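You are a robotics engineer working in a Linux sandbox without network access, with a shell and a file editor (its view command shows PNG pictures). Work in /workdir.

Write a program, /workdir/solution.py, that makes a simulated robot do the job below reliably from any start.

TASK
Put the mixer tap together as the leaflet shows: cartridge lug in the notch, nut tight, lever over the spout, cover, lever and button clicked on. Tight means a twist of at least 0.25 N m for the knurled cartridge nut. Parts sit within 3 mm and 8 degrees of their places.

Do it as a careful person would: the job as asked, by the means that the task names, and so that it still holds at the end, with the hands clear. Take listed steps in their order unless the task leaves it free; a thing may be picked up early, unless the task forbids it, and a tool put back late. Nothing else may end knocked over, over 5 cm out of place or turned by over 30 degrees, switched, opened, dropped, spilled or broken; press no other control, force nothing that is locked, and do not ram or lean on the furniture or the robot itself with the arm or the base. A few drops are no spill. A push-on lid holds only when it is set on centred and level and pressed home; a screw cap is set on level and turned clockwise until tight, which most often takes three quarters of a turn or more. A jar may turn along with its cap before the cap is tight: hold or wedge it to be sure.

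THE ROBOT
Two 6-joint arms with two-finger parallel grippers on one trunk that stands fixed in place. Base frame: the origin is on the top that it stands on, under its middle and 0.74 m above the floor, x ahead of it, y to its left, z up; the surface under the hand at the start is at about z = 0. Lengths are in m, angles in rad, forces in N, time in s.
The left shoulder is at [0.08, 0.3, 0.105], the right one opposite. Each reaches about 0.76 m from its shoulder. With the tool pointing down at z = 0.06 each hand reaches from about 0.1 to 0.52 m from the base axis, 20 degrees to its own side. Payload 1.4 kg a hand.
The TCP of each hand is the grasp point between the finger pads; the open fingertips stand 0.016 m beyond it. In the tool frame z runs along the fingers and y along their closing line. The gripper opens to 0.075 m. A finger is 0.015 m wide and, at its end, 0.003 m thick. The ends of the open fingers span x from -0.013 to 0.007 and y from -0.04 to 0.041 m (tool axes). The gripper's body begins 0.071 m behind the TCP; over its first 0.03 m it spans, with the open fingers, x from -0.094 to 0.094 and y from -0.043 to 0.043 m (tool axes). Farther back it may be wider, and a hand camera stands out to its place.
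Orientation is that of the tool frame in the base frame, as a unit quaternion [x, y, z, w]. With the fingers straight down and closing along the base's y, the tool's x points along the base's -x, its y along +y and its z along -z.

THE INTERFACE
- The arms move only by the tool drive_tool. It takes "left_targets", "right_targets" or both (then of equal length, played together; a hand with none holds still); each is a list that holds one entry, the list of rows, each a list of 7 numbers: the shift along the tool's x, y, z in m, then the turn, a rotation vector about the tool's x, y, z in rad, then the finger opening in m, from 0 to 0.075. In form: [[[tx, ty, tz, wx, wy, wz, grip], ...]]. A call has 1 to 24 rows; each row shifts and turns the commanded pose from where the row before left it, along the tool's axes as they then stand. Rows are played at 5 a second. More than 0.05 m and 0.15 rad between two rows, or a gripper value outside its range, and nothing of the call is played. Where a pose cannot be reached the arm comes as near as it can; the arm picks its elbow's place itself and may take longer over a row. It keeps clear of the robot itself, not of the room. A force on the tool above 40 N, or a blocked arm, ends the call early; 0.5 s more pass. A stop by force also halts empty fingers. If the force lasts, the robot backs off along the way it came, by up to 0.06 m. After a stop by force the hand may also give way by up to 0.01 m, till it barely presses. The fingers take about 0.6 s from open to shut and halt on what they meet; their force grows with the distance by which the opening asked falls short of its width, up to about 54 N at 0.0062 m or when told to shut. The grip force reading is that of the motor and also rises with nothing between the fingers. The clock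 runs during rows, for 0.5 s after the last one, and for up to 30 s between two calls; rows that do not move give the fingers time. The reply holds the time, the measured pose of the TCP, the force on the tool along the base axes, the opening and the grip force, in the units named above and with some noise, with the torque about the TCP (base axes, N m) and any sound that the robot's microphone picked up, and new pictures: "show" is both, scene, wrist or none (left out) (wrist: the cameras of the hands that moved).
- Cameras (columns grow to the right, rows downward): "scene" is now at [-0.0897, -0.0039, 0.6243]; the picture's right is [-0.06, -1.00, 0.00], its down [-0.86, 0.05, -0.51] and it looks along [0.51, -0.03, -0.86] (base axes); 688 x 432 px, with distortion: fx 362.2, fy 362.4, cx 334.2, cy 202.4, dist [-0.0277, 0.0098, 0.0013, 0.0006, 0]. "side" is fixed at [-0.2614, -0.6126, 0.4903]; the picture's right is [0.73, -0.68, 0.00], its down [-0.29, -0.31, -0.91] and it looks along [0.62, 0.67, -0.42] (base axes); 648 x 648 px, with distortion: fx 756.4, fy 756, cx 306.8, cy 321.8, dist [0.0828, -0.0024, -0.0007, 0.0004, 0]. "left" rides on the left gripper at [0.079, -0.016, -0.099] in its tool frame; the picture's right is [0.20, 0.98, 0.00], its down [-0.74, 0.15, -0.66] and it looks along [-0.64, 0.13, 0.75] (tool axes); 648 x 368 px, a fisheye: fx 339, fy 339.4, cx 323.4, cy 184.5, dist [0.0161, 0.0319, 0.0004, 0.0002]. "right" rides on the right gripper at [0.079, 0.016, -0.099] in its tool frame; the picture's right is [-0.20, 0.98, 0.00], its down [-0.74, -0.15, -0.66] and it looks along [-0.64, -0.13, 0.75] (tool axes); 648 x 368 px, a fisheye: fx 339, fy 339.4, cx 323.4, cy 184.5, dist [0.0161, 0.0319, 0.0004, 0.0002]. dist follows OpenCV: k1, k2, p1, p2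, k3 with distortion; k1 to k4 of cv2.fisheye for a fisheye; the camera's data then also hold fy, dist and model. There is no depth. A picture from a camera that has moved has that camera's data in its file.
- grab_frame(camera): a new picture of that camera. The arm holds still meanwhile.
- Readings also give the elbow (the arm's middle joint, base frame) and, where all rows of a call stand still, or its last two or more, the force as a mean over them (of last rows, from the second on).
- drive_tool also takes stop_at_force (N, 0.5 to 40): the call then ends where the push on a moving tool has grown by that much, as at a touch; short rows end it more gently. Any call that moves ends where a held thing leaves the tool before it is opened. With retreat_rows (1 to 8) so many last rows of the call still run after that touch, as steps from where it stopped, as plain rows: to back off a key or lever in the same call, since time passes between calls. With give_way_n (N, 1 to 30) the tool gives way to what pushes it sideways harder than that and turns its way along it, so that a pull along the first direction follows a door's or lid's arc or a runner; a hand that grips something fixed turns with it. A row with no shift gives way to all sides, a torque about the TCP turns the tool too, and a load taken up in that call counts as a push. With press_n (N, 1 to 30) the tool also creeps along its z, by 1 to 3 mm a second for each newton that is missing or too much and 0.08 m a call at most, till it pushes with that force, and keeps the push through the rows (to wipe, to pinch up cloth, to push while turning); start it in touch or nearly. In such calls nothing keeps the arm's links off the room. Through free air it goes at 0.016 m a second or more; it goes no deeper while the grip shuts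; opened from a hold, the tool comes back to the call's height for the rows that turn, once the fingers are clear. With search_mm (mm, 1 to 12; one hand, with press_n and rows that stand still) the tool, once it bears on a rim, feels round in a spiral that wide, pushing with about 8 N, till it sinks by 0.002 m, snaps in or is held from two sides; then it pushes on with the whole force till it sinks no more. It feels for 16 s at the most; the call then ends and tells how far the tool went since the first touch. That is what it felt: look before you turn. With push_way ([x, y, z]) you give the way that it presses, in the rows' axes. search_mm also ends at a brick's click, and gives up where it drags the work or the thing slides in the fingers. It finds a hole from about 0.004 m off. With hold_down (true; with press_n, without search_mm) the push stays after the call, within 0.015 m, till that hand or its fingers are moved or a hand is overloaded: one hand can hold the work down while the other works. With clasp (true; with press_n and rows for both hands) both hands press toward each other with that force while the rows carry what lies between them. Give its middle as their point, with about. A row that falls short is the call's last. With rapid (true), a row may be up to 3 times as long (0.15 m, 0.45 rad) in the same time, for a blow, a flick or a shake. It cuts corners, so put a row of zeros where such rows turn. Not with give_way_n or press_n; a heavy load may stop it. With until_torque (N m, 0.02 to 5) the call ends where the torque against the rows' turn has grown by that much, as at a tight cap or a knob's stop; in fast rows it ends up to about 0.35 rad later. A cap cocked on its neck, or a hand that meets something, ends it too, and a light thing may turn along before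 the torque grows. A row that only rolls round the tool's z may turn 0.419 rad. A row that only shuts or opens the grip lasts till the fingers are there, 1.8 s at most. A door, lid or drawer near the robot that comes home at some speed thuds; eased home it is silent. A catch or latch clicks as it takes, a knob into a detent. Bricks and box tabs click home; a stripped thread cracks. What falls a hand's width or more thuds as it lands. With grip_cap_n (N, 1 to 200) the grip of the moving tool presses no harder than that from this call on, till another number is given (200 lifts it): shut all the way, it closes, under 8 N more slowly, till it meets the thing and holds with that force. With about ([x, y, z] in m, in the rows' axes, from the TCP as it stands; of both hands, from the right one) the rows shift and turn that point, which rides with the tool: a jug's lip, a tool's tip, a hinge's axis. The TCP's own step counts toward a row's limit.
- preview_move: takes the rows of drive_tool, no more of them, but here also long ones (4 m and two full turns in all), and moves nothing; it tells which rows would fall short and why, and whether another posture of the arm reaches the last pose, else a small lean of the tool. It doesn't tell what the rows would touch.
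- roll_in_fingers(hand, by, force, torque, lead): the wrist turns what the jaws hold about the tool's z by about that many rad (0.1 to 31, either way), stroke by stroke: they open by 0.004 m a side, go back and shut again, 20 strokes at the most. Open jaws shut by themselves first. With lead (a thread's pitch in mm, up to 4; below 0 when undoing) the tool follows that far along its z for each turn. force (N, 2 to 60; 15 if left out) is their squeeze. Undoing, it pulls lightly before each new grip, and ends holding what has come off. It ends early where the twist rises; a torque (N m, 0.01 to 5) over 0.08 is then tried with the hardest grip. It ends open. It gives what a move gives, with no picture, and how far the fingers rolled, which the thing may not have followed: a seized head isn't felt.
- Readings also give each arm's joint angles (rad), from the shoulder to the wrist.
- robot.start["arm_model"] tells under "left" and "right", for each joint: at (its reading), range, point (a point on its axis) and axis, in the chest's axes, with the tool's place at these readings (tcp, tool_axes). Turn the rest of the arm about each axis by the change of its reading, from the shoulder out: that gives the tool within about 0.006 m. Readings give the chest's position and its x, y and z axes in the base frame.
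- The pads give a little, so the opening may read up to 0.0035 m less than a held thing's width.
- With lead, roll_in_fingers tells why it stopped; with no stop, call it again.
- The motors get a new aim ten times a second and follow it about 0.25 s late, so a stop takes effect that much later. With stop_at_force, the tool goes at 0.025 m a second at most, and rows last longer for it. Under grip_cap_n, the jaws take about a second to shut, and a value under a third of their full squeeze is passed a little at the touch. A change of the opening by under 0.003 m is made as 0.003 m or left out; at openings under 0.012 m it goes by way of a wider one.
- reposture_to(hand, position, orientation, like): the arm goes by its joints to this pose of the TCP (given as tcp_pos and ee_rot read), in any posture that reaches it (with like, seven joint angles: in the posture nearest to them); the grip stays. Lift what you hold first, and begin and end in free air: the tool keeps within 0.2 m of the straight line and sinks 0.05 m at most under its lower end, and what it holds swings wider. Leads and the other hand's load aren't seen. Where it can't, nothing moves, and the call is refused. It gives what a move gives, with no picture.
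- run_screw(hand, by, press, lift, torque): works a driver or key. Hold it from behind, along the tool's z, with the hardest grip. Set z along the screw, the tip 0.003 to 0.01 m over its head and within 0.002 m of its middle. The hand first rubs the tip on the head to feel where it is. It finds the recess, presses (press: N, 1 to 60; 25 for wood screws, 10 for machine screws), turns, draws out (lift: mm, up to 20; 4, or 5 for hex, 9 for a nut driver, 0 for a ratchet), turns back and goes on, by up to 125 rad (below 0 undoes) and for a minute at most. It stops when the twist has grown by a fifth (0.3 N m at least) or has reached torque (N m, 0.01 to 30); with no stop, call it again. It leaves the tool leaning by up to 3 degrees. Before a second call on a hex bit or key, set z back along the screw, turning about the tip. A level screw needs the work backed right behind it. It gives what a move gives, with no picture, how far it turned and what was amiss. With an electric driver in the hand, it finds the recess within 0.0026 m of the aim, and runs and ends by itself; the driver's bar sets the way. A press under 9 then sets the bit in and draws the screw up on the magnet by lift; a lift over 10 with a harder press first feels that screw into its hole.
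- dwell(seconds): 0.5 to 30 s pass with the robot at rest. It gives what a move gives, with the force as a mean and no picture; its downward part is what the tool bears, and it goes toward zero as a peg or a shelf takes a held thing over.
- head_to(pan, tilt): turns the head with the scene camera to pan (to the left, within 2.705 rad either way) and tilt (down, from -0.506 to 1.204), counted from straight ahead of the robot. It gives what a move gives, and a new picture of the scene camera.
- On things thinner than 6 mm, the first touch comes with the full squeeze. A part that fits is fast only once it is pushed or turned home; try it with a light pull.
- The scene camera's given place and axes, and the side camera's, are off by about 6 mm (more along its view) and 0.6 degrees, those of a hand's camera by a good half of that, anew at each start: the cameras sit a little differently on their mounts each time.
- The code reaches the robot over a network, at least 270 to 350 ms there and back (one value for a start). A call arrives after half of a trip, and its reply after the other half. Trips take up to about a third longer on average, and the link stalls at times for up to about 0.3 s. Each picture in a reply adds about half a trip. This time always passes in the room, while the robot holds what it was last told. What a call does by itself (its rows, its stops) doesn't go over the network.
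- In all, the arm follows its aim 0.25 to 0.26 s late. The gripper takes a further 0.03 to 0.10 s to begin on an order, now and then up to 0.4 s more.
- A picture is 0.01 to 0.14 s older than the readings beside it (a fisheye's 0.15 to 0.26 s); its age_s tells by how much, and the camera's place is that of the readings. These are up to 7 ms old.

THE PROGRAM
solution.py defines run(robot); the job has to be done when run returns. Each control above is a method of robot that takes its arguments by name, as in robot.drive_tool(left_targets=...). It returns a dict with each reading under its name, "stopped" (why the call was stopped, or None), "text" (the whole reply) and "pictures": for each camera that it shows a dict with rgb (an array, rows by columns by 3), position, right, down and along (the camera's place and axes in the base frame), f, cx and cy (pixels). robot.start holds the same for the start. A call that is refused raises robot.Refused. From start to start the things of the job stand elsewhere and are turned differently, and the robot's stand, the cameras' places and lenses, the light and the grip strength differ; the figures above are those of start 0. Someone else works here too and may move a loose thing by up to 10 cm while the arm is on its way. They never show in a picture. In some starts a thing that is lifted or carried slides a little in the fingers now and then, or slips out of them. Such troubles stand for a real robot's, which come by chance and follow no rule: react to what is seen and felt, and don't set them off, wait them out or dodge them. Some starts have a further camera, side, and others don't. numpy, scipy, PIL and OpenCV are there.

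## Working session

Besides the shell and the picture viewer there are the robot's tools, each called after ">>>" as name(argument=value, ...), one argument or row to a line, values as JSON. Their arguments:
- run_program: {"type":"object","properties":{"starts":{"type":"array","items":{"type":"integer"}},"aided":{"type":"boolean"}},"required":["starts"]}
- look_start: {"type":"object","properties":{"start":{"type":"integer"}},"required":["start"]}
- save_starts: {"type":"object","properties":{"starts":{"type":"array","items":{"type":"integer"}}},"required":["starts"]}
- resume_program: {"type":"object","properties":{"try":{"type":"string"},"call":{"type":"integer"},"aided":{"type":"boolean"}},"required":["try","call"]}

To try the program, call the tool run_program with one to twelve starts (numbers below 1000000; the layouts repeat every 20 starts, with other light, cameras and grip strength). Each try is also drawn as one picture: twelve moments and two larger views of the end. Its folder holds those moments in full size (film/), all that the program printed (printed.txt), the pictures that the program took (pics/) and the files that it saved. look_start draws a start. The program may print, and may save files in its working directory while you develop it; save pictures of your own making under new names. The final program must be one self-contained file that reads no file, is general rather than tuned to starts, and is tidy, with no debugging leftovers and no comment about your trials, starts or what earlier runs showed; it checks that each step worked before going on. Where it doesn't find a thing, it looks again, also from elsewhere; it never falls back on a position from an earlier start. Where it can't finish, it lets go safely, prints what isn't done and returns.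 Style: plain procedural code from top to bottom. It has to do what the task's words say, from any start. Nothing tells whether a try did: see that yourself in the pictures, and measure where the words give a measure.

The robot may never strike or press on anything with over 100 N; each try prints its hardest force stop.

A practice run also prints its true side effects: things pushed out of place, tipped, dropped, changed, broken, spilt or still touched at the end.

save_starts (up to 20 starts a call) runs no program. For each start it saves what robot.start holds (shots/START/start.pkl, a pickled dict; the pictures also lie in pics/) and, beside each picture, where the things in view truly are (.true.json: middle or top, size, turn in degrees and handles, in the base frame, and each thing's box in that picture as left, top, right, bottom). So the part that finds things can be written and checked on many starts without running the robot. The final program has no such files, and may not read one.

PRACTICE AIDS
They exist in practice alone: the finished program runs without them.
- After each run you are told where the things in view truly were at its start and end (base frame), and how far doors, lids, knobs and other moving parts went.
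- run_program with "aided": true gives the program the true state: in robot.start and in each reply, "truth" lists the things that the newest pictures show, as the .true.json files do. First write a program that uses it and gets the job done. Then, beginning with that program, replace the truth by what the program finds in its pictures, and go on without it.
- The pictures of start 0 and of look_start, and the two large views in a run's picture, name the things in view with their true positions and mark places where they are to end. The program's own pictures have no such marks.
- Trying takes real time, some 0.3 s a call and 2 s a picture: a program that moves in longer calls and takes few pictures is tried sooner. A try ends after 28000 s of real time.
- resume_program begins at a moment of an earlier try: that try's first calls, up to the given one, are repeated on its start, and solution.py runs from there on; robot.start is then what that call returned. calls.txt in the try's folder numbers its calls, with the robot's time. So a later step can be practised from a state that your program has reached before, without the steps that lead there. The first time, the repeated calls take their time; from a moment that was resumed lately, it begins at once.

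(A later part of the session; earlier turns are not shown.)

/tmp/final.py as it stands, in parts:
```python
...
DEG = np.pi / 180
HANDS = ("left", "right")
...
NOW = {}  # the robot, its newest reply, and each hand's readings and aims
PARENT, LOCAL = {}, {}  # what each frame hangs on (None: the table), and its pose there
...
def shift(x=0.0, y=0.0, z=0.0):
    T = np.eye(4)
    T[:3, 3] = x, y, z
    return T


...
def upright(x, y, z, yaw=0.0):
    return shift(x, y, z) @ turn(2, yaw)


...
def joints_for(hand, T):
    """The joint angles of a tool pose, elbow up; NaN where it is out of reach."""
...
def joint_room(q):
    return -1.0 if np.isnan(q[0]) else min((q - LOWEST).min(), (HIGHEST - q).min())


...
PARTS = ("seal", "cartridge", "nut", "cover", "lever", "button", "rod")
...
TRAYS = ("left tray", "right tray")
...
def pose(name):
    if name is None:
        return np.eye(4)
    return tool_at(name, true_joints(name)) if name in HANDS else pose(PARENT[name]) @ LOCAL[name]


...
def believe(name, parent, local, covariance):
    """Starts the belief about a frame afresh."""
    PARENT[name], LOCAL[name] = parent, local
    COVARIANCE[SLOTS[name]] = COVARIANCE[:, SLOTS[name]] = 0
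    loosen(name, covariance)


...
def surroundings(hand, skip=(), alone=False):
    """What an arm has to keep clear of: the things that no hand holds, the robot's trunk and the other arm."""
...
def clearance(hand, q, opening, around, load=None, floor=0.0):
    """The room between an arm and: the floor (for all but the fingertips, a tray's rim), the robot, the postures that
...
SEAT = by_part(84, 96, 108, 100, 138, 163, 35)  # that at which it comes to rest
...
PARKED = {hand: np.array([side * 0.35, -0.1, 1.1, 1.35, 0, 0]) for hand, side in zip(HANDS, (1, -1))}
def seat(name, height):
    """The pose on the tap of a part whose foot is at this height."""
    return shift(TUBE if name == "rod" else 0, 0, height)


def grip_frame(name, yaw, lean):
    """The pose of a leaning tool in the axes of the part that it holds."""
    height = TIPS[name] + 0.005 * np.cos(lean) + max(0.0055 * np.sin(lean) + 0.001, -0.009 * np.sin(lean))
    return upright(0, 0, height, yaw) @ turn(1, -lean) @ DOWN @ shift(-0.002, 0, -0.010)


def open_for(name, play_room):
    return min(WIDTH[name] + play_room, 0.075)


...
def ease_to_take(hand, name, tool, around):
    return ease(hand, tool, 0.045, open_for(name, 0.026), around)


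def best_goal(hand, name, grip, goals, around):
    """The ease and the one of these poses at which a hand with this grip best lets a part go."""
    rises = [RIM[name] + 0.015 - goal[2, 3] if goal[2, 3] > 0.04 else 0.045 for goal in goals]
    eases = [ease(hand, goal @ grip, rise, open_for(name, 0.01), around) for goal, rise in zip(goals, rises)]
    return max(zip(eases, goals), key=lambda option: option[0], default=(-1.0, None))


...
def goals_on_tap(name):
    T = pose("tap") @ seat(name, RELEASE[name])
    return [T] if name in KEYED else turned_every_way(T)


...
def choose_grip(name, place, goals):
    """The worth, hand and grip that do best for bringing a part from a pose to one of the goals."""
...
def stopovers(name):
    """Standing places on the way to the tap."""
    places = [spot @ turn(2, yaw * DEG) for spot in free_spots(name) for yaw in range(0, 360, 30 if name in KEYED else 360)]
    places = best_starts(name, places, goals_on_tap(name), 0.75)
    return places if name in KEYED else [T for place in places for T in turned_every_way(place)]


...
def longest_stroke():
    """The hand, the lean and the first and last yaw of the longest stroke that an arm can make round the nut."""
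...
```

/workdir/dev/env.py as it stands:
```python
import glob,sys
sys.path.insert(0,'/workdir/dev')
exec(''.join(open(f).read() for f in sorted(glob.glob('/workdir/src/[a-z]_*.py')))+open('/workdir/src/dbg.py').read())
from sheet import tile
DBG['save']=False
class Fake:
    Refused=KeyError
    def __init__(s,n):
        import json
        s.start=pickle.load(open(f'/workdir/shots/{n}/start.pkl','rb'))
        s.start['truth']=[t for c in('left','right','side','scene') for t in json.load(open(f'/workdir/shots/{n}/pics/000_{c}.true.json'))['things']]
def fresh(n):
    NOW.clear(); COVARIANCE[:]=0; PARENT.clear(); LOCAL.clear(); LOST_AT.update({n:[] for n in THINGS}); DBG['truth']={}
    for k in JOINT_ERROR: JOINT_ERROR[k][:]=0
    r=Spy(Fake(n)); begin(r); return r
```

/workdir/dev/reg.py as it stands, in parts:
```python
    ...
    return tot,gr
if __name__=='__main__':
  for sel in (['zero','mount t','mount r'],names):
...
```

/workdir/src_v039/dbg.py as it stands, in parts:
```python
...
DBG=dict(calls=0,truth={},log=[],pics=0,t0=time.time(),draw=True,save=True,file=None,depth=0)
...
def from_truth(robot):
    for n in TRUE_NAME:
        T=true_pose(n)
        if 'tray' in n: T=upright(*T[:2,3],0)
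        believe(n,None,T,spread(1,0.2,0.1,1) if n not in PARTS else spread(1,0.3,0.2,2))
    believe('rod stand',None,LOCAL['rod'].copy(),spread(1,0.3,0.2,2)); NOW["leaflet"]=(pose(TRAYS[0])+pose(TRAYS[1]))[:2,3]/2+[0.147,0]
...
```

```bash
cd /workdir/dev; cat > plan2.py <<'EOF'
exec(open("/workdir/dev/env.py").read()); DBG['mute']=1
R=np.random.default_rng(int(sys.argv[1]))
for it in range(int(sys.argv[2])):
    r=fresh(200); from_truth(r); t=time.time()
    d=np.array([R.choice([0,0.05,0.1]),R.choice([-0.1,-0.05,0,0.05,0.1])]); wide=it%2
    for n in (*TRAYS,*PARTS,'rod stand'): LOCAL[n]=shift(*d)@LOCAL[n]
    NOW['leaflet']=NOW['leaflet']+d
    c=np.array([0.27,-0.02])+d+R.uniform(-1,1,2)*([0.1,0.05] if wide else [0.045,0.04]); c[0]=min(c[0],NOW['leaflet'][0]-0.08); yaw=R.uniform(-np.pi,np.pi)
    LOCAL['tap']=upright(*c,0,yaw)@shift(-0.0243)
    line=f'{d} tap {c.round(3)} {yaw/DEG:.0f}: '; bad=False
    for h in HANDS: NOW[h+' joints']=PARKED[h].copy()
    for name in PARTS:
        w,hand,grip=choose_grip(name,pose(name),goals_on_tap(name))
        if hand is None:
            S=stopovers(name); w2,hand,grip=choose_grip(name,pose(name),S); line+=f'[stop {name} {len(S)} {w2:.2f}] '
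            if hand is None: bad=True; line+='NONE '
            else:
                c_,goal=best_goal(hand,name,grip,S,surroundings(hand,skip=(name,),alone=True))
                believe(name,None,goal,0); w,hand,grip=choose_grip(name,pose(name),goals_on_tap(name))
        if w<1.0: line+=f'{name} {w:.2f} '
        believe(name,'tap',seat(name,SEAT[name]),0)
        if name=='nut':
            NOW['nut turned']=0
            try: o=longest_stroke(); line+=f'stroke {(o[2]-o[3])/DEG:.0f} '
            except Trouble: bad=True; line+='NO STROKE '
    print('BAD' if bad else 'ok ',line,flush=True)
EOF
(python3 plan2.py 1 50 > /tmp/p1.txt & python3 plan2.py 2 50 > /tmp/p2.txt; wait); cat /tmp/p1.txt /tmp/p2.txt | wc -l; cat /tmp/p1.txt /tmp/p2.txt | grep -c stop; cat /tmp/p1.txt /tmp/p2.txt | grep "BAD\| 0\.[0-9][0-9] \|stroke [1-7][0-9] " | grep -v "^ok.*stroke [0-9][0-9][0-9] $" | cut -c1-160 | head -40
```

```text
100
55
ok  [ 0.1  -0.05] tap [ 0.43 -0.09] -17: stroke 140 [stop lever 15 2.76] 
ok  [ 0.05 -0.05] tap [ 0.22 -0.06] 79: stroke 195 [stop lever 17 2.76] 
ok  [ 0.05 -0.05] tap [ 0.22 -0.09] -28: stroke 195 [stop lever 8 2.41] 
ok  [ 0.05 -0.1 ] tap [ 0.33 -0.13] 81: stroke 195 [stop lever 15 2.76] 
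ok  [ 0.   -0.05] tap [ 0.25 -0.05] -16: stroke 195 [stop lever 15 2.76] 
ok  [ 0.05 -0.05] tap [ 0.3  -0.09] 28: stroke 195 [stop lever 15 2.76] 
ok  [0.1 0. ] tap [ 0.41 -0.01] 0: stroke 135 [stop lever 14 2.76] 
ok  [0.1 0. ] tap [ 0.4  -0.04] 97: stroke 130 lever 0.96 
ok  [ 0.05 -0.05] tap [ 0.36 -0.06] 70: stroke 170 [stop lever 16 2.76] 
ok  [ 0.  -0.1] tap [ 0.27 -0.08] -77: stroke 195 [stop lever 17 2.76] 
ok  [ 0.05 -0.05] tap [ 0.34 -0.11] -19: stroke 190 [stop lever 17 2.76] 
ok  [ 0.   -0.05] tap [ 0.27 -0.03] 99: stroke 190 [stop lever 15 2.76] 
ok  [ 0.1  -0.05] tap [ 0.41 -0.07] 70: stroke 150 [stop lever 15 2.76] 
ok  [0.05 0.05] tap [0.35 0.04] -34: stroke 175 lever 0.89 
ok  [ 0.  -0.1] tap [ 0.23 -0.1 ] -16: stroke 195 [stop lever 15 2.76] 
ok  [ 0.  -0.1] tap [ 0.25 -0.09] 102: stroke 205 [stop lever 17 2.76] 
ok  [ 0.  -0.1] tap [ 0.23 -0.17] 118: stroke 190 [stop lever 8 2.67] 
ok  [ 0.05 -0.1 ] tap [ 0.28 -0.08] -19: stroke 200 [stop lever 15 2.76] 
ok  [ 0.1 -0.1] tap [ 0.35 -0.11] -41: stroke 185 [stop lever 14 2.76] 
BAD [0.  0.1] tap [0.18 0.12] 21: [stop seal 72 0.00] NONE seal 0.00 stroke 185 [stop lever 7 2.76] 
ok  [ 0.05 -0.1 ] tap [ 0.22 -0.08] 62: stroke 200 [stop lever 18 2.76] 
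ok  [ 0.05 -0.05] tap [ 0.3  -0.07] 115: stroke 190 [stop lever 15 2.76] 
ok  [0.1 0. ] tap [ 0.39 -0.01] 69: stroke 130 [stop lever 15 2.76] 
BAD [0.1  0.05] tap [0.42 0.07] -83: stroke 140 [stop rod 0 0.00] NONE rod 0.00 
ok  [ 0.05 -0.1 ] tap [ 0.36 -0.14] -5: stroke 190 [stop lever 17 2.76] 
```

```bash
cd /workdir/dev; cat > plan3.py <<'EOF'
exec(open("/workdir/dev/env.py").read()); DBG['mute']=1
def setup(d,c,yaw,upto):
    r=fresh(200); from_truth(r); d=np.array(d)
    for n in (*TRAYS,*PARTS,'rod stand'): LOCAL[n]=shift(*d)@LOCAL[n]
    NOW['leaflet']=NOW['leaflet']+d; LOCAL['tap']=upright(*c,0,yaw*DEG)@shift(-0.0243)
    for h in HANDS: NOW[h+' joints']=PARKED[h].copy()
    for n in PARTS[:PARTS.index(upto)]: believe(n,'tap',seat(n,SEAT[n]),0)
def table(name):
    for hand in HANDS:
        around=surroundings(hand,skip=(name,),alone=True); line=hand+': '
        for lean in np.arange(10,76,5)*DEG:
            take=max(ease_to_take(hand,name,pose(name)@grip_frame(name,y,lean),around) for y in np.arange(0,360,10)*DEG)
            g=grip_frame(name,0,lean); p,goal=best_goal(hand,name,g,goals_on_tap(name),around)
            q=joints_for(hand,goal@g); c=clearance(hand,q,open_for(name,0.01),around,floor=-0.005) if not np.isnan(q[0]) else np.zeros(1)
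            line+=f'{lean/DEG:.0f}: {take:.1f}/{p:.1f} r{joint_room(q):.2f} c{c.min()*1000:.0f}/{c.argmin()} | '
        print(line)
if __name__=='__main__':
    setup((0.1,0.05),(0.42,0.07),-83,'rod'); table('rod')
    setup((0,0.1),(0.27,0.08),21,'seal'); table('seal')
    for d in ((0.1,0.05),(0.1,0),(0.05,0.05),(0,0.05)):
      for off in ((0.04,0.04),(0,0.04),(0.04,0)):
        c=np.array([0.27,-0.02])+d+off; line=f'{d} {off}: '
        for yaw in range(-180,180,30):
            setup(d,c,yaw,'rod'); line+=f"{choose_grip('rod',pose('rod'),goals_on_tap('rod'))[0]:.1f} "
        print(line,flush=True)
EOF
python3 plan3.py
```

```text
left: 10: -1.0/-1.0 r0.02 c8/11 | 15: -1.0/0.1 r0.23 c3/11 | 20: -1.0/0.6 r0.32 c7/11 | 25: -1.0/1.0 r0.37 c11/11 | 30: -1.0/1.3 r0.47 c13/11 | 35: -1.0/1.3 r0.46 c16/11 | 40: -1.0/1.3 r0.54 c16/11 | 45: -1.0/1.3 r0.44 c18/11 | 50: -1.0/1.3 r0.50 c18/11 | 55: -1.0/1.3 r0.56 c18/11 | 60: -1.0/1.3 r0.53 c18/11 | 65: 1.3/1.3 r0.44 c19/11 | 70: 1.3/1.3 r0.35 c19/11 | 75: 1.3/1.3 r0.38 c16/11 | 
right: 10: 0.1/-1.0 r-1.00 c0/0 | 15: 1.0/-1.0 r-1.00 c0/0 | 20: 1.3/-1.0 r-1.00 c0/0 | 25: 1.3/-1.0 r-1.00 c0/0 | 30: 1.3/-1.0 r-1.00 c0/0 | 35: 1.3/-1.0 r-1.00 c0/0 | 40: 1.3/-0.2 r0.33 c-0/11 | 45: 1.3/-0.1 r0.45 c1/11 | 50: 1.3/-0.2 r0.52 c1/11 | 55: 1.3/-0.0 r0.49 c2/11 | 60: 1.3/0.0 r0.33 c4/11 | 65: 1.3/0.3 r0.51 c4/11 | 70: 1.3/0.3 r0.49 c4/11 | 75: 1.3/0.3 r0.42 c5/11 | 
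left: 10: -0.6/0.2 r0.33 c3/5 | 15: -1.0/0.2 r0.39 c4/5 | 20: -1.0/0.3 r0.51 c4/5 | 25: -1.0/0.3 r0.42 c5/5 | 30: -1.0/0.4 r0.49 c5/5 | 35: -1.0/0.4 r0.51 c5/5 | 40: -1.0/0.5 r0.85 c5/5 | 45: -1.0/0.5 r0.65 c6/5 | 50: -1.0/0.5 r0.72 c6/5 | 55: -1.0/0.5 r0.70 c6/5 | 60: -1.0/0.5 r0.50 c6/5 | 65: -1.0/0.5 r0.46 c6/5 | 70: -1.0/0.5 r0.50 c6/5 | 75: -1.0/0.5 r0.42 c6/5 | 
right: 10: -1.0/-0.1 r0.14 c3/5 | 15: -1.0/0.2 r0.29 c4/5 | 20: -1.0/0.3 r0.41 c4/5 | 25: -1.0/0.3 r0.48 c5/5 | 30: -1.0/0.4 r0.66 c5/5 | 35: -0.1/0.4 r0.81 c5/5 | 40: 0.6/0.5 r0.87 c5/5 | 45: 0.2/0.5 r1.09 c6/5 | 50: -0.8/0.5 r1.07 c6/5 | 55: -1.0/0.5 r0.62 c6/5 | 60: -1.0/0.5 r0.90 c6/5 | 65: -1.0/0.5 r0.71 c6/5 | 70: -1.0/0.5 r0.65 c6/5 | 75: -1.0/0.5 r0.59 c6/5 | 
(0.1, 0.05) (0.04, 0.04): 0.0 0.0 0.0 0.0 1.3 2.0 2.3 2.4 2.4 2.3 2.1 1.3 
(0.1, 0.05) (0, 0.04): 1.0 1.0 1.0 1.0 1.3 2.0 2.3 2.5 2.5 2.4 2.2 1.5 
(0.1, 0.05) (0.04, 0): 1.0 1.0 1.0 1.0 1.4 2.1 2.4 2.5 2.5 2.4 2.1 1.4 
(0.1, 0) (0.04, 0.04): 1.1 1.0 1.0 1.1 1.5 2.2 2.4 2.5 2.5 2.4 2.1 1.4 
(0.1, 0) (0, 0.04): 1.6 1.7 1.7 1.6 1.5 2.1 2.4 2.5 2.5 2.4 2.2 1.5 
(0.1, 0) (0.04, 0): 1.6 1.7 1.7 1.6 1.6 2.3 2.4 2.5 2.5 2.4 2.0 1.5 
(0.05, 0.05) (0.04, 0.04): 1.1 1.0 1.0 1.1 1.3 2.0 2.3 2.5 2.5 2.4 2.2 1.5 
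(0.05, 0.05) (0, 0.04): 1.5 1.6 1.6 1.6 1.5 1.9 2.3 2.5 2.5 2.4 2.3 1.6 
(0.05, 0.05) (0.04, 0): 1.6 1.7 1.7 1.6 1.5 2.1 2.4 2.5 2.5 2.4 2.2 1.5 
(0, 0.05) (0.04, 0.04): 1.6 1.7 2.0 2.0 2.0 2.0 2.3 2.5 2.5 2.4 2.3 1.7 
(0, 0.05) (0, 0.04): 1.7 1.9 2.1 2.0 2.0 2.0 2.3 2.5 2.5 2.5 2.3 1.8 
(0, 0.05) (0.04, 0): 1.9 2.2 2.2 2.0 2.0 2.0 2.4 2.5 2.5 2.5 2.3 1.7 
```

```bash
cd /workdir && cat build.sh && wc -l src/*.py
```

```text
#!/bin/bash
# build.sh exp.py -> solution.py with the dev layer
cd /workdir/src; cat [a-z]_*.py dbg.py "$@" > /workdir/solution.py
  168 src/a_frames.py
  160 src/b_shapes.py
  170 src/c_filter.py
  375 src/d_vision.py
  130 src/dbg.py
  269 src/e_motion.py
  147 src/f_plan.py
  481 src/g_steps.py
   25 src/x1.py
   32 src/x2.py
   37 src/x3.py
    7 src/x4.py
 2001 total
```

```bash
cd /workdir && cat src/a_*.py src/b_*.py src/c_*.py
```

```text
"""Puts the mixer tap together: seal, cartridge, nut, cover, lever, button and waste rod.

Edge models of the things are fitted to the pictures, and a Kalman filter keeps the poses of the things,
the cameras and the hands in agreement. Poses are 4 x 4 frames in metres; shapes are written in millimetres.
"""
from contextlib import suppress

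import cv2
import numpy as np
from scipy.spatial import ConvexHull
from scipy.spatial.transform import Rotation

MM = 0.001
DEG = np.pi / 180
HANDS = ("left", "right")
RANDOM = np.random.default_rng(0)
NOW = {}  # the robot, its newest reply, and each hand's readings and aims
PARENT, LOCAL = {}, {}  # what each frame hangs on (None: the table), and its pose there


class Trouble(Exception):
    """A step did not work out."""


# ---------------------------------------------------------------- frames

def shift(x=0.0, y=0.0, z=0.0):
    T = np.eye(4)
    T[:3, 3] = x, y, z
    return T


def turn(axis, angle):
    i, j = (axis + 1) % 3, (axis + 2) % 3
    T = np.eye(4)
    T[i, i] = T[j, j] = np.cos(angle)
    T[j, i] = np.sin(angle)
    T[i, j] = -T[j, i]
    return T


def nudge(d):
    """The frame of a shift d[:3] and a rotation vector d[3:]."""
    T = shift(*d[:3])
    T[:3, :3] = Rotation.from_rotvec(np.array(d[3:], float)).as_matrix()
    return T


def twist(T):
    return np.r_[T[:3, 3], Rotation.from_matrix(T[:3, :3]).as_rotvec()]


def inv(T):
    out = np.eye(4)
    out[:3, :3] = T[:3, :3].T
    out[:3, 3] = -T[:3, 3] @ T[:3, :3]
    return out


def put(T, points):
    return points @ T[:3, :3].T + T[:3, 3]


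def adjoint(T):
    """Carries a small motion from the axes of T to the axes that T is given in."""
    A = np.zeros((6, 6))
    A[:3, :3] = A[3:, 3:] = T[:3, :3]
    A[:3, 3:] = np.cross(T[:3, 3], T[:3, :3].T).T
    return A


def heading(T):
    return np.arctan2(T[1, 0], T[0, 0])


def tilt(T):
    return np.arccos(min(T[2, 2], 1.0))


def lying(T):
    return tilt(T) > 45 * DEG


def wrap(angle):
    return (angle + np.pi) % (2 * np.pi) - np.pi


def upright(x, y, z, yaw=0.0):
    return shift(x, y, z) @ turn(2, yaw)


def between(A, B, part):
    return A @ nudge(twist(inv(A) @ B) * part)


# ---------------------------------------------------------------- arms

SHOULDER = {"left": shift(0.06, 0.3, 0.105), "right": shift(0.06, -0.3, 0.105)}  # as the readings have them
JOINTS = (((0, 0, 0), 2, 0), ((0.02, 0, 0), 1, 0), ((0, 0, 0.264), 1, -90), ((0.245, 0, 0.06), 1, -90),
          ((0, 0, -0.0741), 0, 0), ((0, 0, 0), 2, 0))  # place on the link before, axis, angle at a reading of 0
DOWN = turn(1, np.pi)
TOOL = DOWN @ shift(0.0439, 0, 0.1663)
LOWEST = np.array([-2.5, -1.536, 0.47, -1.536, -1.536, -2.059])  # the elbow stays bent, where it follows briskly
HIGHEST = np.array([2.5, 2.059, 3.054, 1.536, 1.536, 2.059])


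def links(hand, q):
    """The frames of the six links and of the tool."""
    T, out = LOCAL[hand + " shoulder"], []
    for (place, axis, zero), angle in zip(JOINTS, q):
        T = T @ shift(*place) @ turn(axis, angle + zero * DEG)
        out.append(T)
    return out + [T @ TOOL]


def tool_at(hand, q):
    return links(hand, q)[6]


def jacobian(hand, q):
    """The motion of the tool for each joint, in the base's axes and about its origin."""
    frames = links(hand, q)
    axes = np.array([T[:3, joint[1]] for T, joint in zip(frames, JOINTS)])
    return np.vstack([np.cross([T[:3, 3] for T in frames[:6]], axes).T, axes.T])


def point_jacobian(hand, q):
    """The motion of the TCP for each joint."""
    return (adjoint(shift(*-tool_at(hand, q)[:3, 3])) @ jacobian(hand, q))[:3]


def read_pose(hand, q):
    """The tool pose that the robot reports at these joint readings."""
    return SHOULDER[hand] @ inv(LOCAL[hand + " shoulder"]) @ tool_at(hand, q)


def joints_for(hand, T):
    """The joint angles of a tool pose, elbow up; NaN where it is out of reach."""
    wrist = inv(LOCAL[hand + " shoulder"]) @ T @ inv(TOOL)
    x, y, z = wrist[:3, 3]
    swing = np.arctan2(y, x)
    R = turn(2, -swing) @ wrist
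    pitch = np.arctan2(R[0, 2], R[2, 2])
    u, v = np.hypot(x, y) - 0.02 + 0.0741 * np.sin(pitch), z + 0.0741 * np.cos(pitch)
    span, upper, fore = np.hypot(u, v), 0.264, np.hypot(0.245, 0.06)
    if not 0.05 < span < upper + fore:
        return np.full(6, np.nan)
    shoulder = np.arctan2(u, v) - np.arccos((upper ** 2 + span ** 2 - fore ** 2) / (2 * upper * span))
    elbow = np.arccos((span ** 2 - upper ** 2 - fore ** 2) / (2 * upper * fore)) + np.arctan2(0.06, 0.245)
    return np.array([swing, shoulder, elbow, pitch + np.pi - shoulder - elbow,
                     -np.arcsin(np.clip(R[1, 2], -1, 1)), np.arctan2(R[1, 0], R[1, 1])])


def joints_near(hand, T):
    """The joint angles of a tool pose. Where it is too high for the wrist, the tool leans out as little as will do."""
    x, y, _ = (T - LOCAL[hand + " shoulder"])[:3, 3]
    pivot = upright(*T[:3, 3], np.arctan2(y, x))
    for lean in np.arange(0, 31, 2) * DEG:
        q = joints_for(hand, pivot @ turn(1, -lean) @ inv(pivot) @ T)
        if q[3] < HIGHEST[3] - 0.03:
            break
    return q


def joint_room(q):
    return -1.0 if np.isnan(q[0]) else min((q - LOWEST).min(), (HIGHEST - q).min())


# ---------------------------------------------------------------- shapes
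# An edge point is a row: place, tangent, outward normal, facing (1: counts only on the near side, -1: only on
# the far side) and tint (the colour in which the inside exceeds the outside).

PLAIN, DARK, GREEN, GREY = (0, 0, 0), (-0.2, -0.2, -0.2), (-1, 1, 0), (-0.7, 0, 0.7)


def edge_rows(points, tangent, outward, facing, tint):
    rest = [np.broadcast_to(part, (len(points), np.shape(part)[-1])) for part in (tangent, outward, [facing], tint)]
    return np.hstack([points * MM] + rest)


def ring(radius, z, facing=0, tint=PLAIN, x=0.0, arc=(0, 360)):
    count = max(int((8 + 1.3 * radius) * (arc[1] - arc[0]) / 360), 3)
    a = (arc[0] + (arc[1] - arc[0]) * (np.arange(count) + 0.5) / count) * DEG
    outward = np.c_[np.cos(a), np.sin(a), 0 * a]
    return edge_rows(outward * radius + [x, 0, z], np.c_[-np.sin(a), np.cos(a), 0 * a], outward, facing, tint)


def bar(a, b, outward=(0, 0, 0), facing=0, tint=PLAIN, spacing=4.0):
    a, b = np.array(a, float), np.array(b, float)
    length = np.linalg.norm(b - a)
    count = max(int(length / spacing), 2)
    return edge_rows(a + np.outer((np.arange(count) + 0.5) / count, b - a), (b - a) / length, outward, facing, tint)


def oblong(x0, x1, y, z, cut, facing, tint=PLAIN, spacing=8.0):
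    return np.vstack([bar((x0 + cut, s * y, z), (x1 - cut, s * y, z), (0, s, 0), facing, tint, spacing) for s in (-1, 1)]
                     + [bar((x, cut - y, z), (x, y - cut, z), (s, 0, 0), facing, tint, spacing)
                        for s, x in ((-1, x0), (1, x1))])


def block(corners):
    return np.unique(ConvexHull(np.array(corners, float) * MM).equations.round(7), axis=0)


def box(x0, x1, y, z0, z1):
    return block([(x, s * y, z) for x in (x0, x1) for s in (-1, 1) for z in (z0, z1)])


def shape(edges=(), walls=(), tubes=(), blocks=()):
    """Walls (x, radius, z0, z1) give outlines; tubes (x, inner, outer, z0, z1) and blocks hide things and are solid."""
    return {"edges": np.vstack([np.zeros((0, 13)), *edges]), "walls": walls, "tubes": np.array(tubes) * MM,
            "blocks": blocks}


def finger_shape(opening):
    edges, blocks = [], []
    for s in (-1, 1):
        outer = [(x, s * (opening / MM / 2 + y), z) for x, y, z in ((6.6, 2.2, 14), (7, 6.8, -12.9), (7.3, 21.7, -49.7))]
        inner = [(x, s * (opening / MM / 2 + y), z) for x, y, z in ((-4.8, -0.5, 13), (-16.6, -0.5, 0), (-55.4, 2.1, -43))]
        edges += [bar(outer[0], outer[1], (0, s, 0), 0, DARK, 2.2), bar(outer[1], outer[2], (0, s, 0), 0, DARK, 2.4)]
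        if opening > 0.045:
            edges += [bar(inner[1], inner[2], (0, -s, 0), 1, DARK), bar(inner[0], inner[1], (0, -s, 0), 1, DARK)]
        levels = [[(x, s * (opening / MM / 2 + y), z) for x in (far, 8) for y in (-1, thick)]
                  for far, thick, z in ((-6, 3.5, 15.5), (-19, 6, 0), (-31, 8, -13), (-64, 24, -50), (-94, 26, -56), (-94, 26, -75))]
        blocks += [block(sum(levels[a:b], [])) for a, b in ((0, 3), (2, 4), (3, 6))]
    return shape(edges, blocks=blocks + [box(-94, 20, 50, -190, -68)])


TRAY = shape([oblong(-138.6, 138.6, 92.7, 11, 18, -1, GREEN), oblong(-138.6, 138.6, 93.6, 0, 18, 1, GREEN)],
             blocks=[box(-139, 139, 94, 0, 5)])
TRAY_FLOOR, SLAB_TOP = 5 * MM, 20.6 * MM
SHAPES = {
    "left tray": TRAY,
    "right tray": TRAY,
    "tap": shape(
        [oblong(-64.7, 74.3, 79.5, 20.6, 4, -1, GREY), oblong(-64.7, 74.3, 79.5, 0, 4, 1, GREY),
         oblong(-64.7, 74.3, 79.5, 20.6, 4, 1), ring(18.9, 112, arc=(-160, 160)), ring(21, 112, arc=(-160, 160)),
         ring(28.6, 100, -1), ring(28.6, 99.7, 1), ring(27, 28.5), ring(5.1, 72, x=-44), ring(6.5, 72, -1, x=-44),
         bar((110.6, -10, 83), (110.6, 10, 83))] + [bar((30, s * 14.2, 74.2), (107, s * 14.2, 83)) for s in (-1, 1)],
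        [(0, 21, 102, 111), (0, 24.9, 28, 92), (-44, 6.5, 40, 72)],
        [(0, 18.9, 21, 90, 112), (0, 18.9, 28.6, 96, 100), (0, 18.9, 24.9, 0, 100), (-44, 5, 6.5, 20, 72)],
        [box(-64.7, 74.3, 79.5, 0, 20.6), box(-44, -20, 3, 45, 70),
         block([(x, s * 14.2, z - d) for x, z in ((20, 74), (111, 83)) for s in (-1, 1) for d in (0, 22)])]),
    "seal": shape([ring(17, 11.5, -1), ring(6.8, 12), ring(17.4, 1, 1)], [(0, 17.4, 2, 10)], [(0, 6.8, 17, 0, 11.8)]),
    "cartridge": shape(
        [ring(17.5, 1.1, 1), ring(17.6, 11.8, 1), ring(17.6, 27), ring(12.1, 41.2), oblong(-3.6, 3.6, 3.6, 58, 1, -1),
         oblong(-4.3, 4.3, 4.3, 42, 1, 1), bar((-20.3, -2, 9.4), (-20.3, 2, 9.4)), bar((-17.6, -2, 23.7), (-17.6, 2, 23.7))]
        + [bar((a * 4.4, b * 4.4, 43), (a * 4.4, b * 4.4, 56), spacing=3) for a in (-1, 1) for b in (-1, 1)]
        + [bar((-20.3, b * 3.3, 10.5), (-20.3, b * 3.3, 22.5), spacing=3) for b in (-1, 1)],
        [(0, 17.6, 2, 26), (0, 12.1, 29, 41)], [(0, 0, 17.6, 0, 27), (0, 0, 12.1, 0, 41.2)],
        [box(-4.2, 4.2, 4.2, 40, 58), box(-20.3, 0, 3.3, 9.4, 23.7)]),
    "nut": shape([ring(25, 24, -1), ring(12.7, 24.4), ring(25.2, 0.5, 1)], [(0, 25.3, 2, 21)], [(0, 12.7, 25, 0, 24.2)]),
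    "cover": shape([ring(28.6, 0.3, 1), ring(28.8, 29), ring(26.1, 33.6), ring(13.4, 37)], [(0, 28.7, 2, 26)],
                   [(0, 13.4, 28.7, 0, 29), (0, 13.4, 26.1, 0, 33.6), (0, 13.4, 15, 0, 37)]),
    "lever": shape(
        [ring(20.9, 0.8, 1), ring(21, 22.2, arc=(35, 325)), ring(18, 25), ring(2.9, 31), bar((84.4, -7, 22.4), (84.4, 7, 22.4))]
        + [bar((22, s * 9, 22.3), (81, s * 9, 22.3)) for s in (-1, 1)]
        + [bar((22, s * 8.5, 16), (81, s * 8.5, 16), (0, s, 0), 1) for s in (-1, 1)],
        [(0, 20.9, 2, 19), (0, 3.8, 26, 30)], [(0, 0, 21, 0, 22.2), (0, 0, 18, 0, 25), (0, 0, 3.4, 0, 31)],
        [box(0, 84.4, 9, 16, 22.3)]),
    "button": shape([ring(9.45, 0.2, 1), ring(9.6, 10), ring(7.7, 11.2), ring(4.25, 11.3)], [(0, 9.5, 1, 8)],
                    [(0, 0, 9.4, 0, 10), (0, 0, 7.6, 0, 11.2)]),
    "rod": shape([ring(4.9, 95.8), ring(6.9, 93.7, 1), ring(6.7, 79.5, 1), ring(2.2, 0.2, 1)],
                 [(0, 2.1, 1, 78), (0, 6.6, 81, 93)], [(0, 0, 6.7, 79.5, 93.7), (0, 0, 2.2, 0, 95.8)]),
    "rod stand": shape([ring(7.2, 34.4), ring(7.2, 0, 1)], [(0, 7.2, 2, 33)], [(0, 0, 7.2, 0, 34.4)]),
}
PARTS = ("seal", "cartridge", "nut", "cover", "lever", "button", "rod")
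KEYED = ("cartridge", "lever")
ROLLING = ("seal", "cartridge", "nut", "cover", "button")
TRAYS = ("left tray", "right tray")
THINGS = (*TRAYS, "tap", *PARTS)
CHROME = (0.09, -0.14)
#       radius and height of a ring on the part, its colour (logarithms of red and blue over green), the leeway
PAINT = {"seal": (11.5, 12, (-0.35, 0.37), 0.36), "cartridge": (8, 34, (0.03, -0.1), 0.28),
         "nut": (19, 24, (0.31, -0.85), 0.4), "cover": (20, 35, CHROME, 0.23), "lever": (11, 24.7, CHROME, 0.23),
         "button": (6, 11, (0.55, 0.05), 0.4), "rod": (3, 88, CHROME, 0.28)}


def on_its_side(name):
    """The pose of a round part that lies along x with its middle over the origin, any lug out of sight below."""
    tubes = SHAPES[name]["tubes"]
    return shift(tubes[:, 4].max() / 2, 0, tubes[:, 2].max()) @ turn(1, -np.pi / 2)


def outline(model, eye):
    """The edge points that can show from a viewpoint in the shape's axes."""
    rows = [model["edges"]]
    for x, radius, z0, z1 in model["walls"]:
        dx, dy = eye[0] / MM - x, eye[1] / MM
        for s in (-1, 1):
            a = np.arctan2(dy, dx) + s * np.arccos(radius / max(np.hypot(dx, dy), radius))
            out = np.array([np.cos(a), np.sin(a), 0])
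            rows.append(bar(out * radius + [x, 0, z0], out * radius + [x, 0, z1], out, spacing=3.0))
    rows = np.vstack(rows)
    return rows[rows[:, 9] * np.sum(rows[:, 6:9] * (eye - rows[:, :3]), 1) >= 0]


def hidden(model, points, eye, skin=0.6 * MM):
    """Which points the shape hides from the eye, all in the shape's axes."""
    way = eye - points + 1e-12
    out = np.zeros(len(points), bool)
    for x, inner, outer, z0, z1 in model["tubes"]:
        low, high = np.sort((np.array([[z0 + skin], [z1 - skin]]) - points[:, 2]) / way[:, 2], 0)
        flat, speed = points[:, :2] - [x, 0], np.sum(way[:, :2] ** 2, 1)
        nearest = -np.sum(flat * way[:, :2], 1) / speed
        miss = np.sum(flat ** 2, 1) - speed * nearest ** 2
        half = np.sqrt(np.maximum((outer - skin) ** 2 - miss, 0) / speed)
        enter, leave = np.maximum(np.maximum(low, nearest - half), 0), np.minimum(np.minimum(high, nearest + half), 1)
        bore = np.sqrt(np.maximum((inner + skin) ** 2 - miss, 0) / speed) if inner else -1
        out |= (leave > enter) & ((enter < nearest - bore) | (leave > nearest + bore))
    for planes in model["blocks"]:
        speed = way @ planes[:, :3].T
        cross = -(points @ planes[:, :3].T + planes[:, 3] + skin) / speed
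        out |= np.where(speed > 0, cross, 1).min(1).clip(max=1) > np.where(speed < 0, cross, 0).max(1).clip(min=0)
    return out


def distance(model, points):
    """About how far the points, in the shape's axes, lie outside it."""
    out = np.full(len(points), 1.0)
    for x, _, outer, z0, z1 in model["tubes"]:
        side, end = np.hypot(points[:, 0] - x, points[:, 1]) - outer, np.maximum(z0 - points[:, 2], points[:, 2] - z1)
        out = np.minimum(out, np.hypot(side.clip(min=0), end.clip(min=0)) + np.maximum(side, end).clip(max=0))
    for planes in model["blocks"]:
        out = np.minimum(out, (points @ planes[:, :3].T + planes[:, 3]).max(1))
    return out


# ---------------------------------------------------------------- what is believed about the poses
# Each frame has six slots in one covariance. A hand's slots are joint errors: a fixed zero error, and a play
# that changes as the arm moves. The joints also yield to the arm's weight, and the first one has backlash.

FRAMES = [hand + kind for hand in HANDS for kind in ("", " zero", " shoulder", " camera", " fingers")]
FRAMES += ["scene camera", *SHAPES]
SLOTS = {name: slice(6 * i, 6 * i + 6) for i, name in enumerate(FRAMES)}
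COVARIANCE = np.zeros((6 * len(FRAMES), 6 * len(FRAMES)))
JOINT_ERROR = {hand + kind: np.zeros(6) for hand in HANDS for kind in ("", " zero")}
ZERO_ERROR = np.array([0.5, 0.5, 0.7, 3.5, 1.4, 2.2]) * DEG
PLAY = np.array([0.09, 0.12, 0.07, 0.12, 0.08, 0.08]) * DEG
YIELD = np.array([0, 1.0, 0, 2.8, 3.2, 0]) * DEG  # for each metre that the TCP stands out from the joint
BACKLASH = 0.13 * DEG
NOWHERE = shift(z=10)  # the pose of a thing that has not been found
LOST_AT = {name: [] for name in THINGS}


def spread(across, up, lean, yaw):
    """A covariance from standard deviations in millimetres and degrees."""
    return np.diag(np.array([across * MM, across * MM, up * MM, lean * DEG, lean * DEG, yaw * DEG]) ** 2)


def joint_error(hand):
    return JOINT_ERROR[hand] + JOINT_ERROR[hand + " zero"]


def yielding(hand, q):
    return -YIELD * point_jacobian(hand, q)[2]


def true_joints(hand):
    return NOW[hand + " joints"] + NOW[hand + " yield"] + NOW[hand + " slack"] * np.eye(6)[0] + joint_error(hand)


def pose(name):
    if name is None:
        return np.eye(4)
    return tool_at(name, true_joints(name)) if name in HANDS else pose(PARENT[name]) @ LOCAL[name]


def relative(name, other):
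    return inv(pose(other)) @ pose(name)


def leverage(name):
    """How the errors in all slots move a frame, in the base's axes."""
    G = np.zeros((6, len(COVARIANCE)))
    while name is not None and name not in HANDS:
        G[:, SLOTS[name]] = adjoint(pose(name))
        name = PARENT[name]
    if name is not None:
        G[:, SLOTS[name]] = G[:, SLOTS[name + " zero"]] = jacobian(name, true_joints(name))
        G[:, SLOTS[name + " shoulder"]] = adjoint(LOCAL[name + " shoulder"])
    return G


def relative_leverage(name, other):
    return adjoint(inv(pose(name))) @ (leverage(name) - leverage(other))


def doubt(name, other):
    """The covariance of a frame's pose against another's, in its own axes."""
    G = relative_leverage(name, other)
    return G @ COVARIANCE @ G.T


def believe(name, parent, local, covariance):
    """Starts the belief about a frame afresh."""
    PARENT[name], LOCAL[name] = parent, local
    COVARIANCE[SLOTS[name]] = COVARIANCE[:, SLOTS[name]] = 0
    loosen(name, covariance)


def loosen(name, covariance):
    COVARIANCE[SLOTS[name], SLOTS[name]] += covariance


def missing(name):
    return pose(name)[2, 3] > 1


def lose(name):
    """Gives up the belief about a thing, but for the place near which to seek it."""
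    LOST_AT[name].append(pose(name)[:3, 3])
    believe(name, None, NOWHERE, 0)


def remember():
    return dict(PARENT), dict(LOCAL), COVARIANCE.copy()


def recall(beliefs):
    PARENT.update(beliefs[0])
    LOCAL.update(beliefs[1])
    COVARIANCE[:] = beliefs[2]


def rehang(name, parent):
    """Hangs a frame on another parent, just where it is."""
    change = np.eye(len(COVARIANCE))
    change[SLOTS[name]] = relative_leverage(name, parent)
    COVARIANCE[:] = change @ COVARIANCE @ change.T
    PARENT[name], LOCAL[name] = parent, relative(name, parent)


def learn(G, prior, found, information):
    """Takes in that a pose with this leverage and prior covariance was found this far from the belief."""
    gain = np.linalg.solve(prior, G @ COVARIANCE).T
    step = gain @ found
    COVARIANCE[:] -= gain @ (prior - np.linalg.inv(np.linalg.inv(prior) + information)) @ gain.T
    COVARIANCE[:] = (COVARIANCE + COVARIANCE.T) / 2
    for name in LOCAL:
        LOCAL[name] = LOCAL[name] @ nudge(step[SLOTS[name]])
    for name in JOINT_ERROR:
        JOINT_ERROR[name] += step[SLOTS[name]]


def take_reply(reply):
    """Notes the readings of a reply; the farther an arm has gone, the less is known of its play."""
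    NOW["reply"] = reply
    for hand, side in zip(HANDS, (-1, 1)):
        a = reply[hand + "_joint angles"]
        q = np.array([side * a[0], a[1], a[3], a[4], side * (np.pi / 2 - a[5]), -side * a[6]])
        q += np.linalg.lstsq(np.vstack([point_jacobian(hand, q), 0.3 * np.eye(6)]),
                             np.r_[reply[hand + "_tcp_pos"] - read_pose(hand, q)[:3, 3], np.zeros(6)], rcond=None)[0]
        moved = q - NOW.get(hand + " joints", q)
        NOW[hand + " slack"] = np.clip(NOW.get(hand + " slack", 0) - moved[0], -BACKLASH, BACKLASH)
        NOW[hand + " yield"] = yielding(hand, q + joint_error(hand))
        keep = np.exp(-np.abs(moved).max() / 0.6 - 0.2 * np.minimum(np.abs(moved) / (0.4 * DEG), 1))
        JOINT_ERROR[hand] *= keep
        COVARIANCE[SLOTS[hand]] *= keep[:, None]
        COVARIANCE[:, SLOTS[hand]] *= keep
        loosen(hand, np.diag((1 - keep ** 2) * PLAY ** 2))
        NOW[hand + " joints"], NOW[hand + " opening"] = q, reply[hand + "_gripper_width"]
        SHAPES[hand + " fingers"] = finger_shape(NOW[hand + " opening"])


def camera_frame(picture):
    u, _, v = np.linalg.svd(np.c_[picture["right"], picture["down"], picture["along"]])
    T = shift(*picture["position"])
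    T[:3, :3] = u @ v
    return T


def place_scene_camera(picture):
    believe("scene camera", None, camera_frame(picture), spread(5, 8, 0.6, 0.6))


def begin(robot):
    """Sets up the beliefs about the robot. At the start the errors in the joints turn the tool but hardly shift it."""
    NOW["robot"] = robot
    pictures = robot.start["pictures"]
    place_scene_camera(pictures["scene"])
    for name in (*THINGS, "rod stand"):
        believe(name, None, NOWHERE, 0)
    for hand in HANDS:
        believe(hand + " shoulder", None, SHOULDER[hand] @ shift(z=-0.0055) @ turn(1, -1.16 * DEG), spread(1.2, 1.2, 0.2, 0.2))
    take_reply(robot.start)
    for hand in HANDS:
        q, effect = NOW[hand + " joints"], np.zeros((len(COVARIANCE), 6))
        effect[SLOTS[hand + " zero"]] = np.diag(ZERO_ERROR)
        effect[SLOTS[hand + " shoulder"]][:3] = -point_jacobian(hand, q) * ZERO_ERROR
        COVARIANCE[:] += effect @ effect.T
        loosen(hand, np.diag(PLAY ** 2))
        believe(hand + " camera", hand, inv(read_pose(hand, q)) @ camera_frame(pictures[hand]), spread(2.5, 6, 0.3, 0.3))
        believe(hand + " fingers", hand, np.eye(4), spread(0, 0, 0, 0))
        NOW[hand + " aim"], NOW[hand + " grip"] = q, NOW[hand + " opening"]
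        NOW[hand + " views"], NOW[hand + " barred"] = [q], []
```

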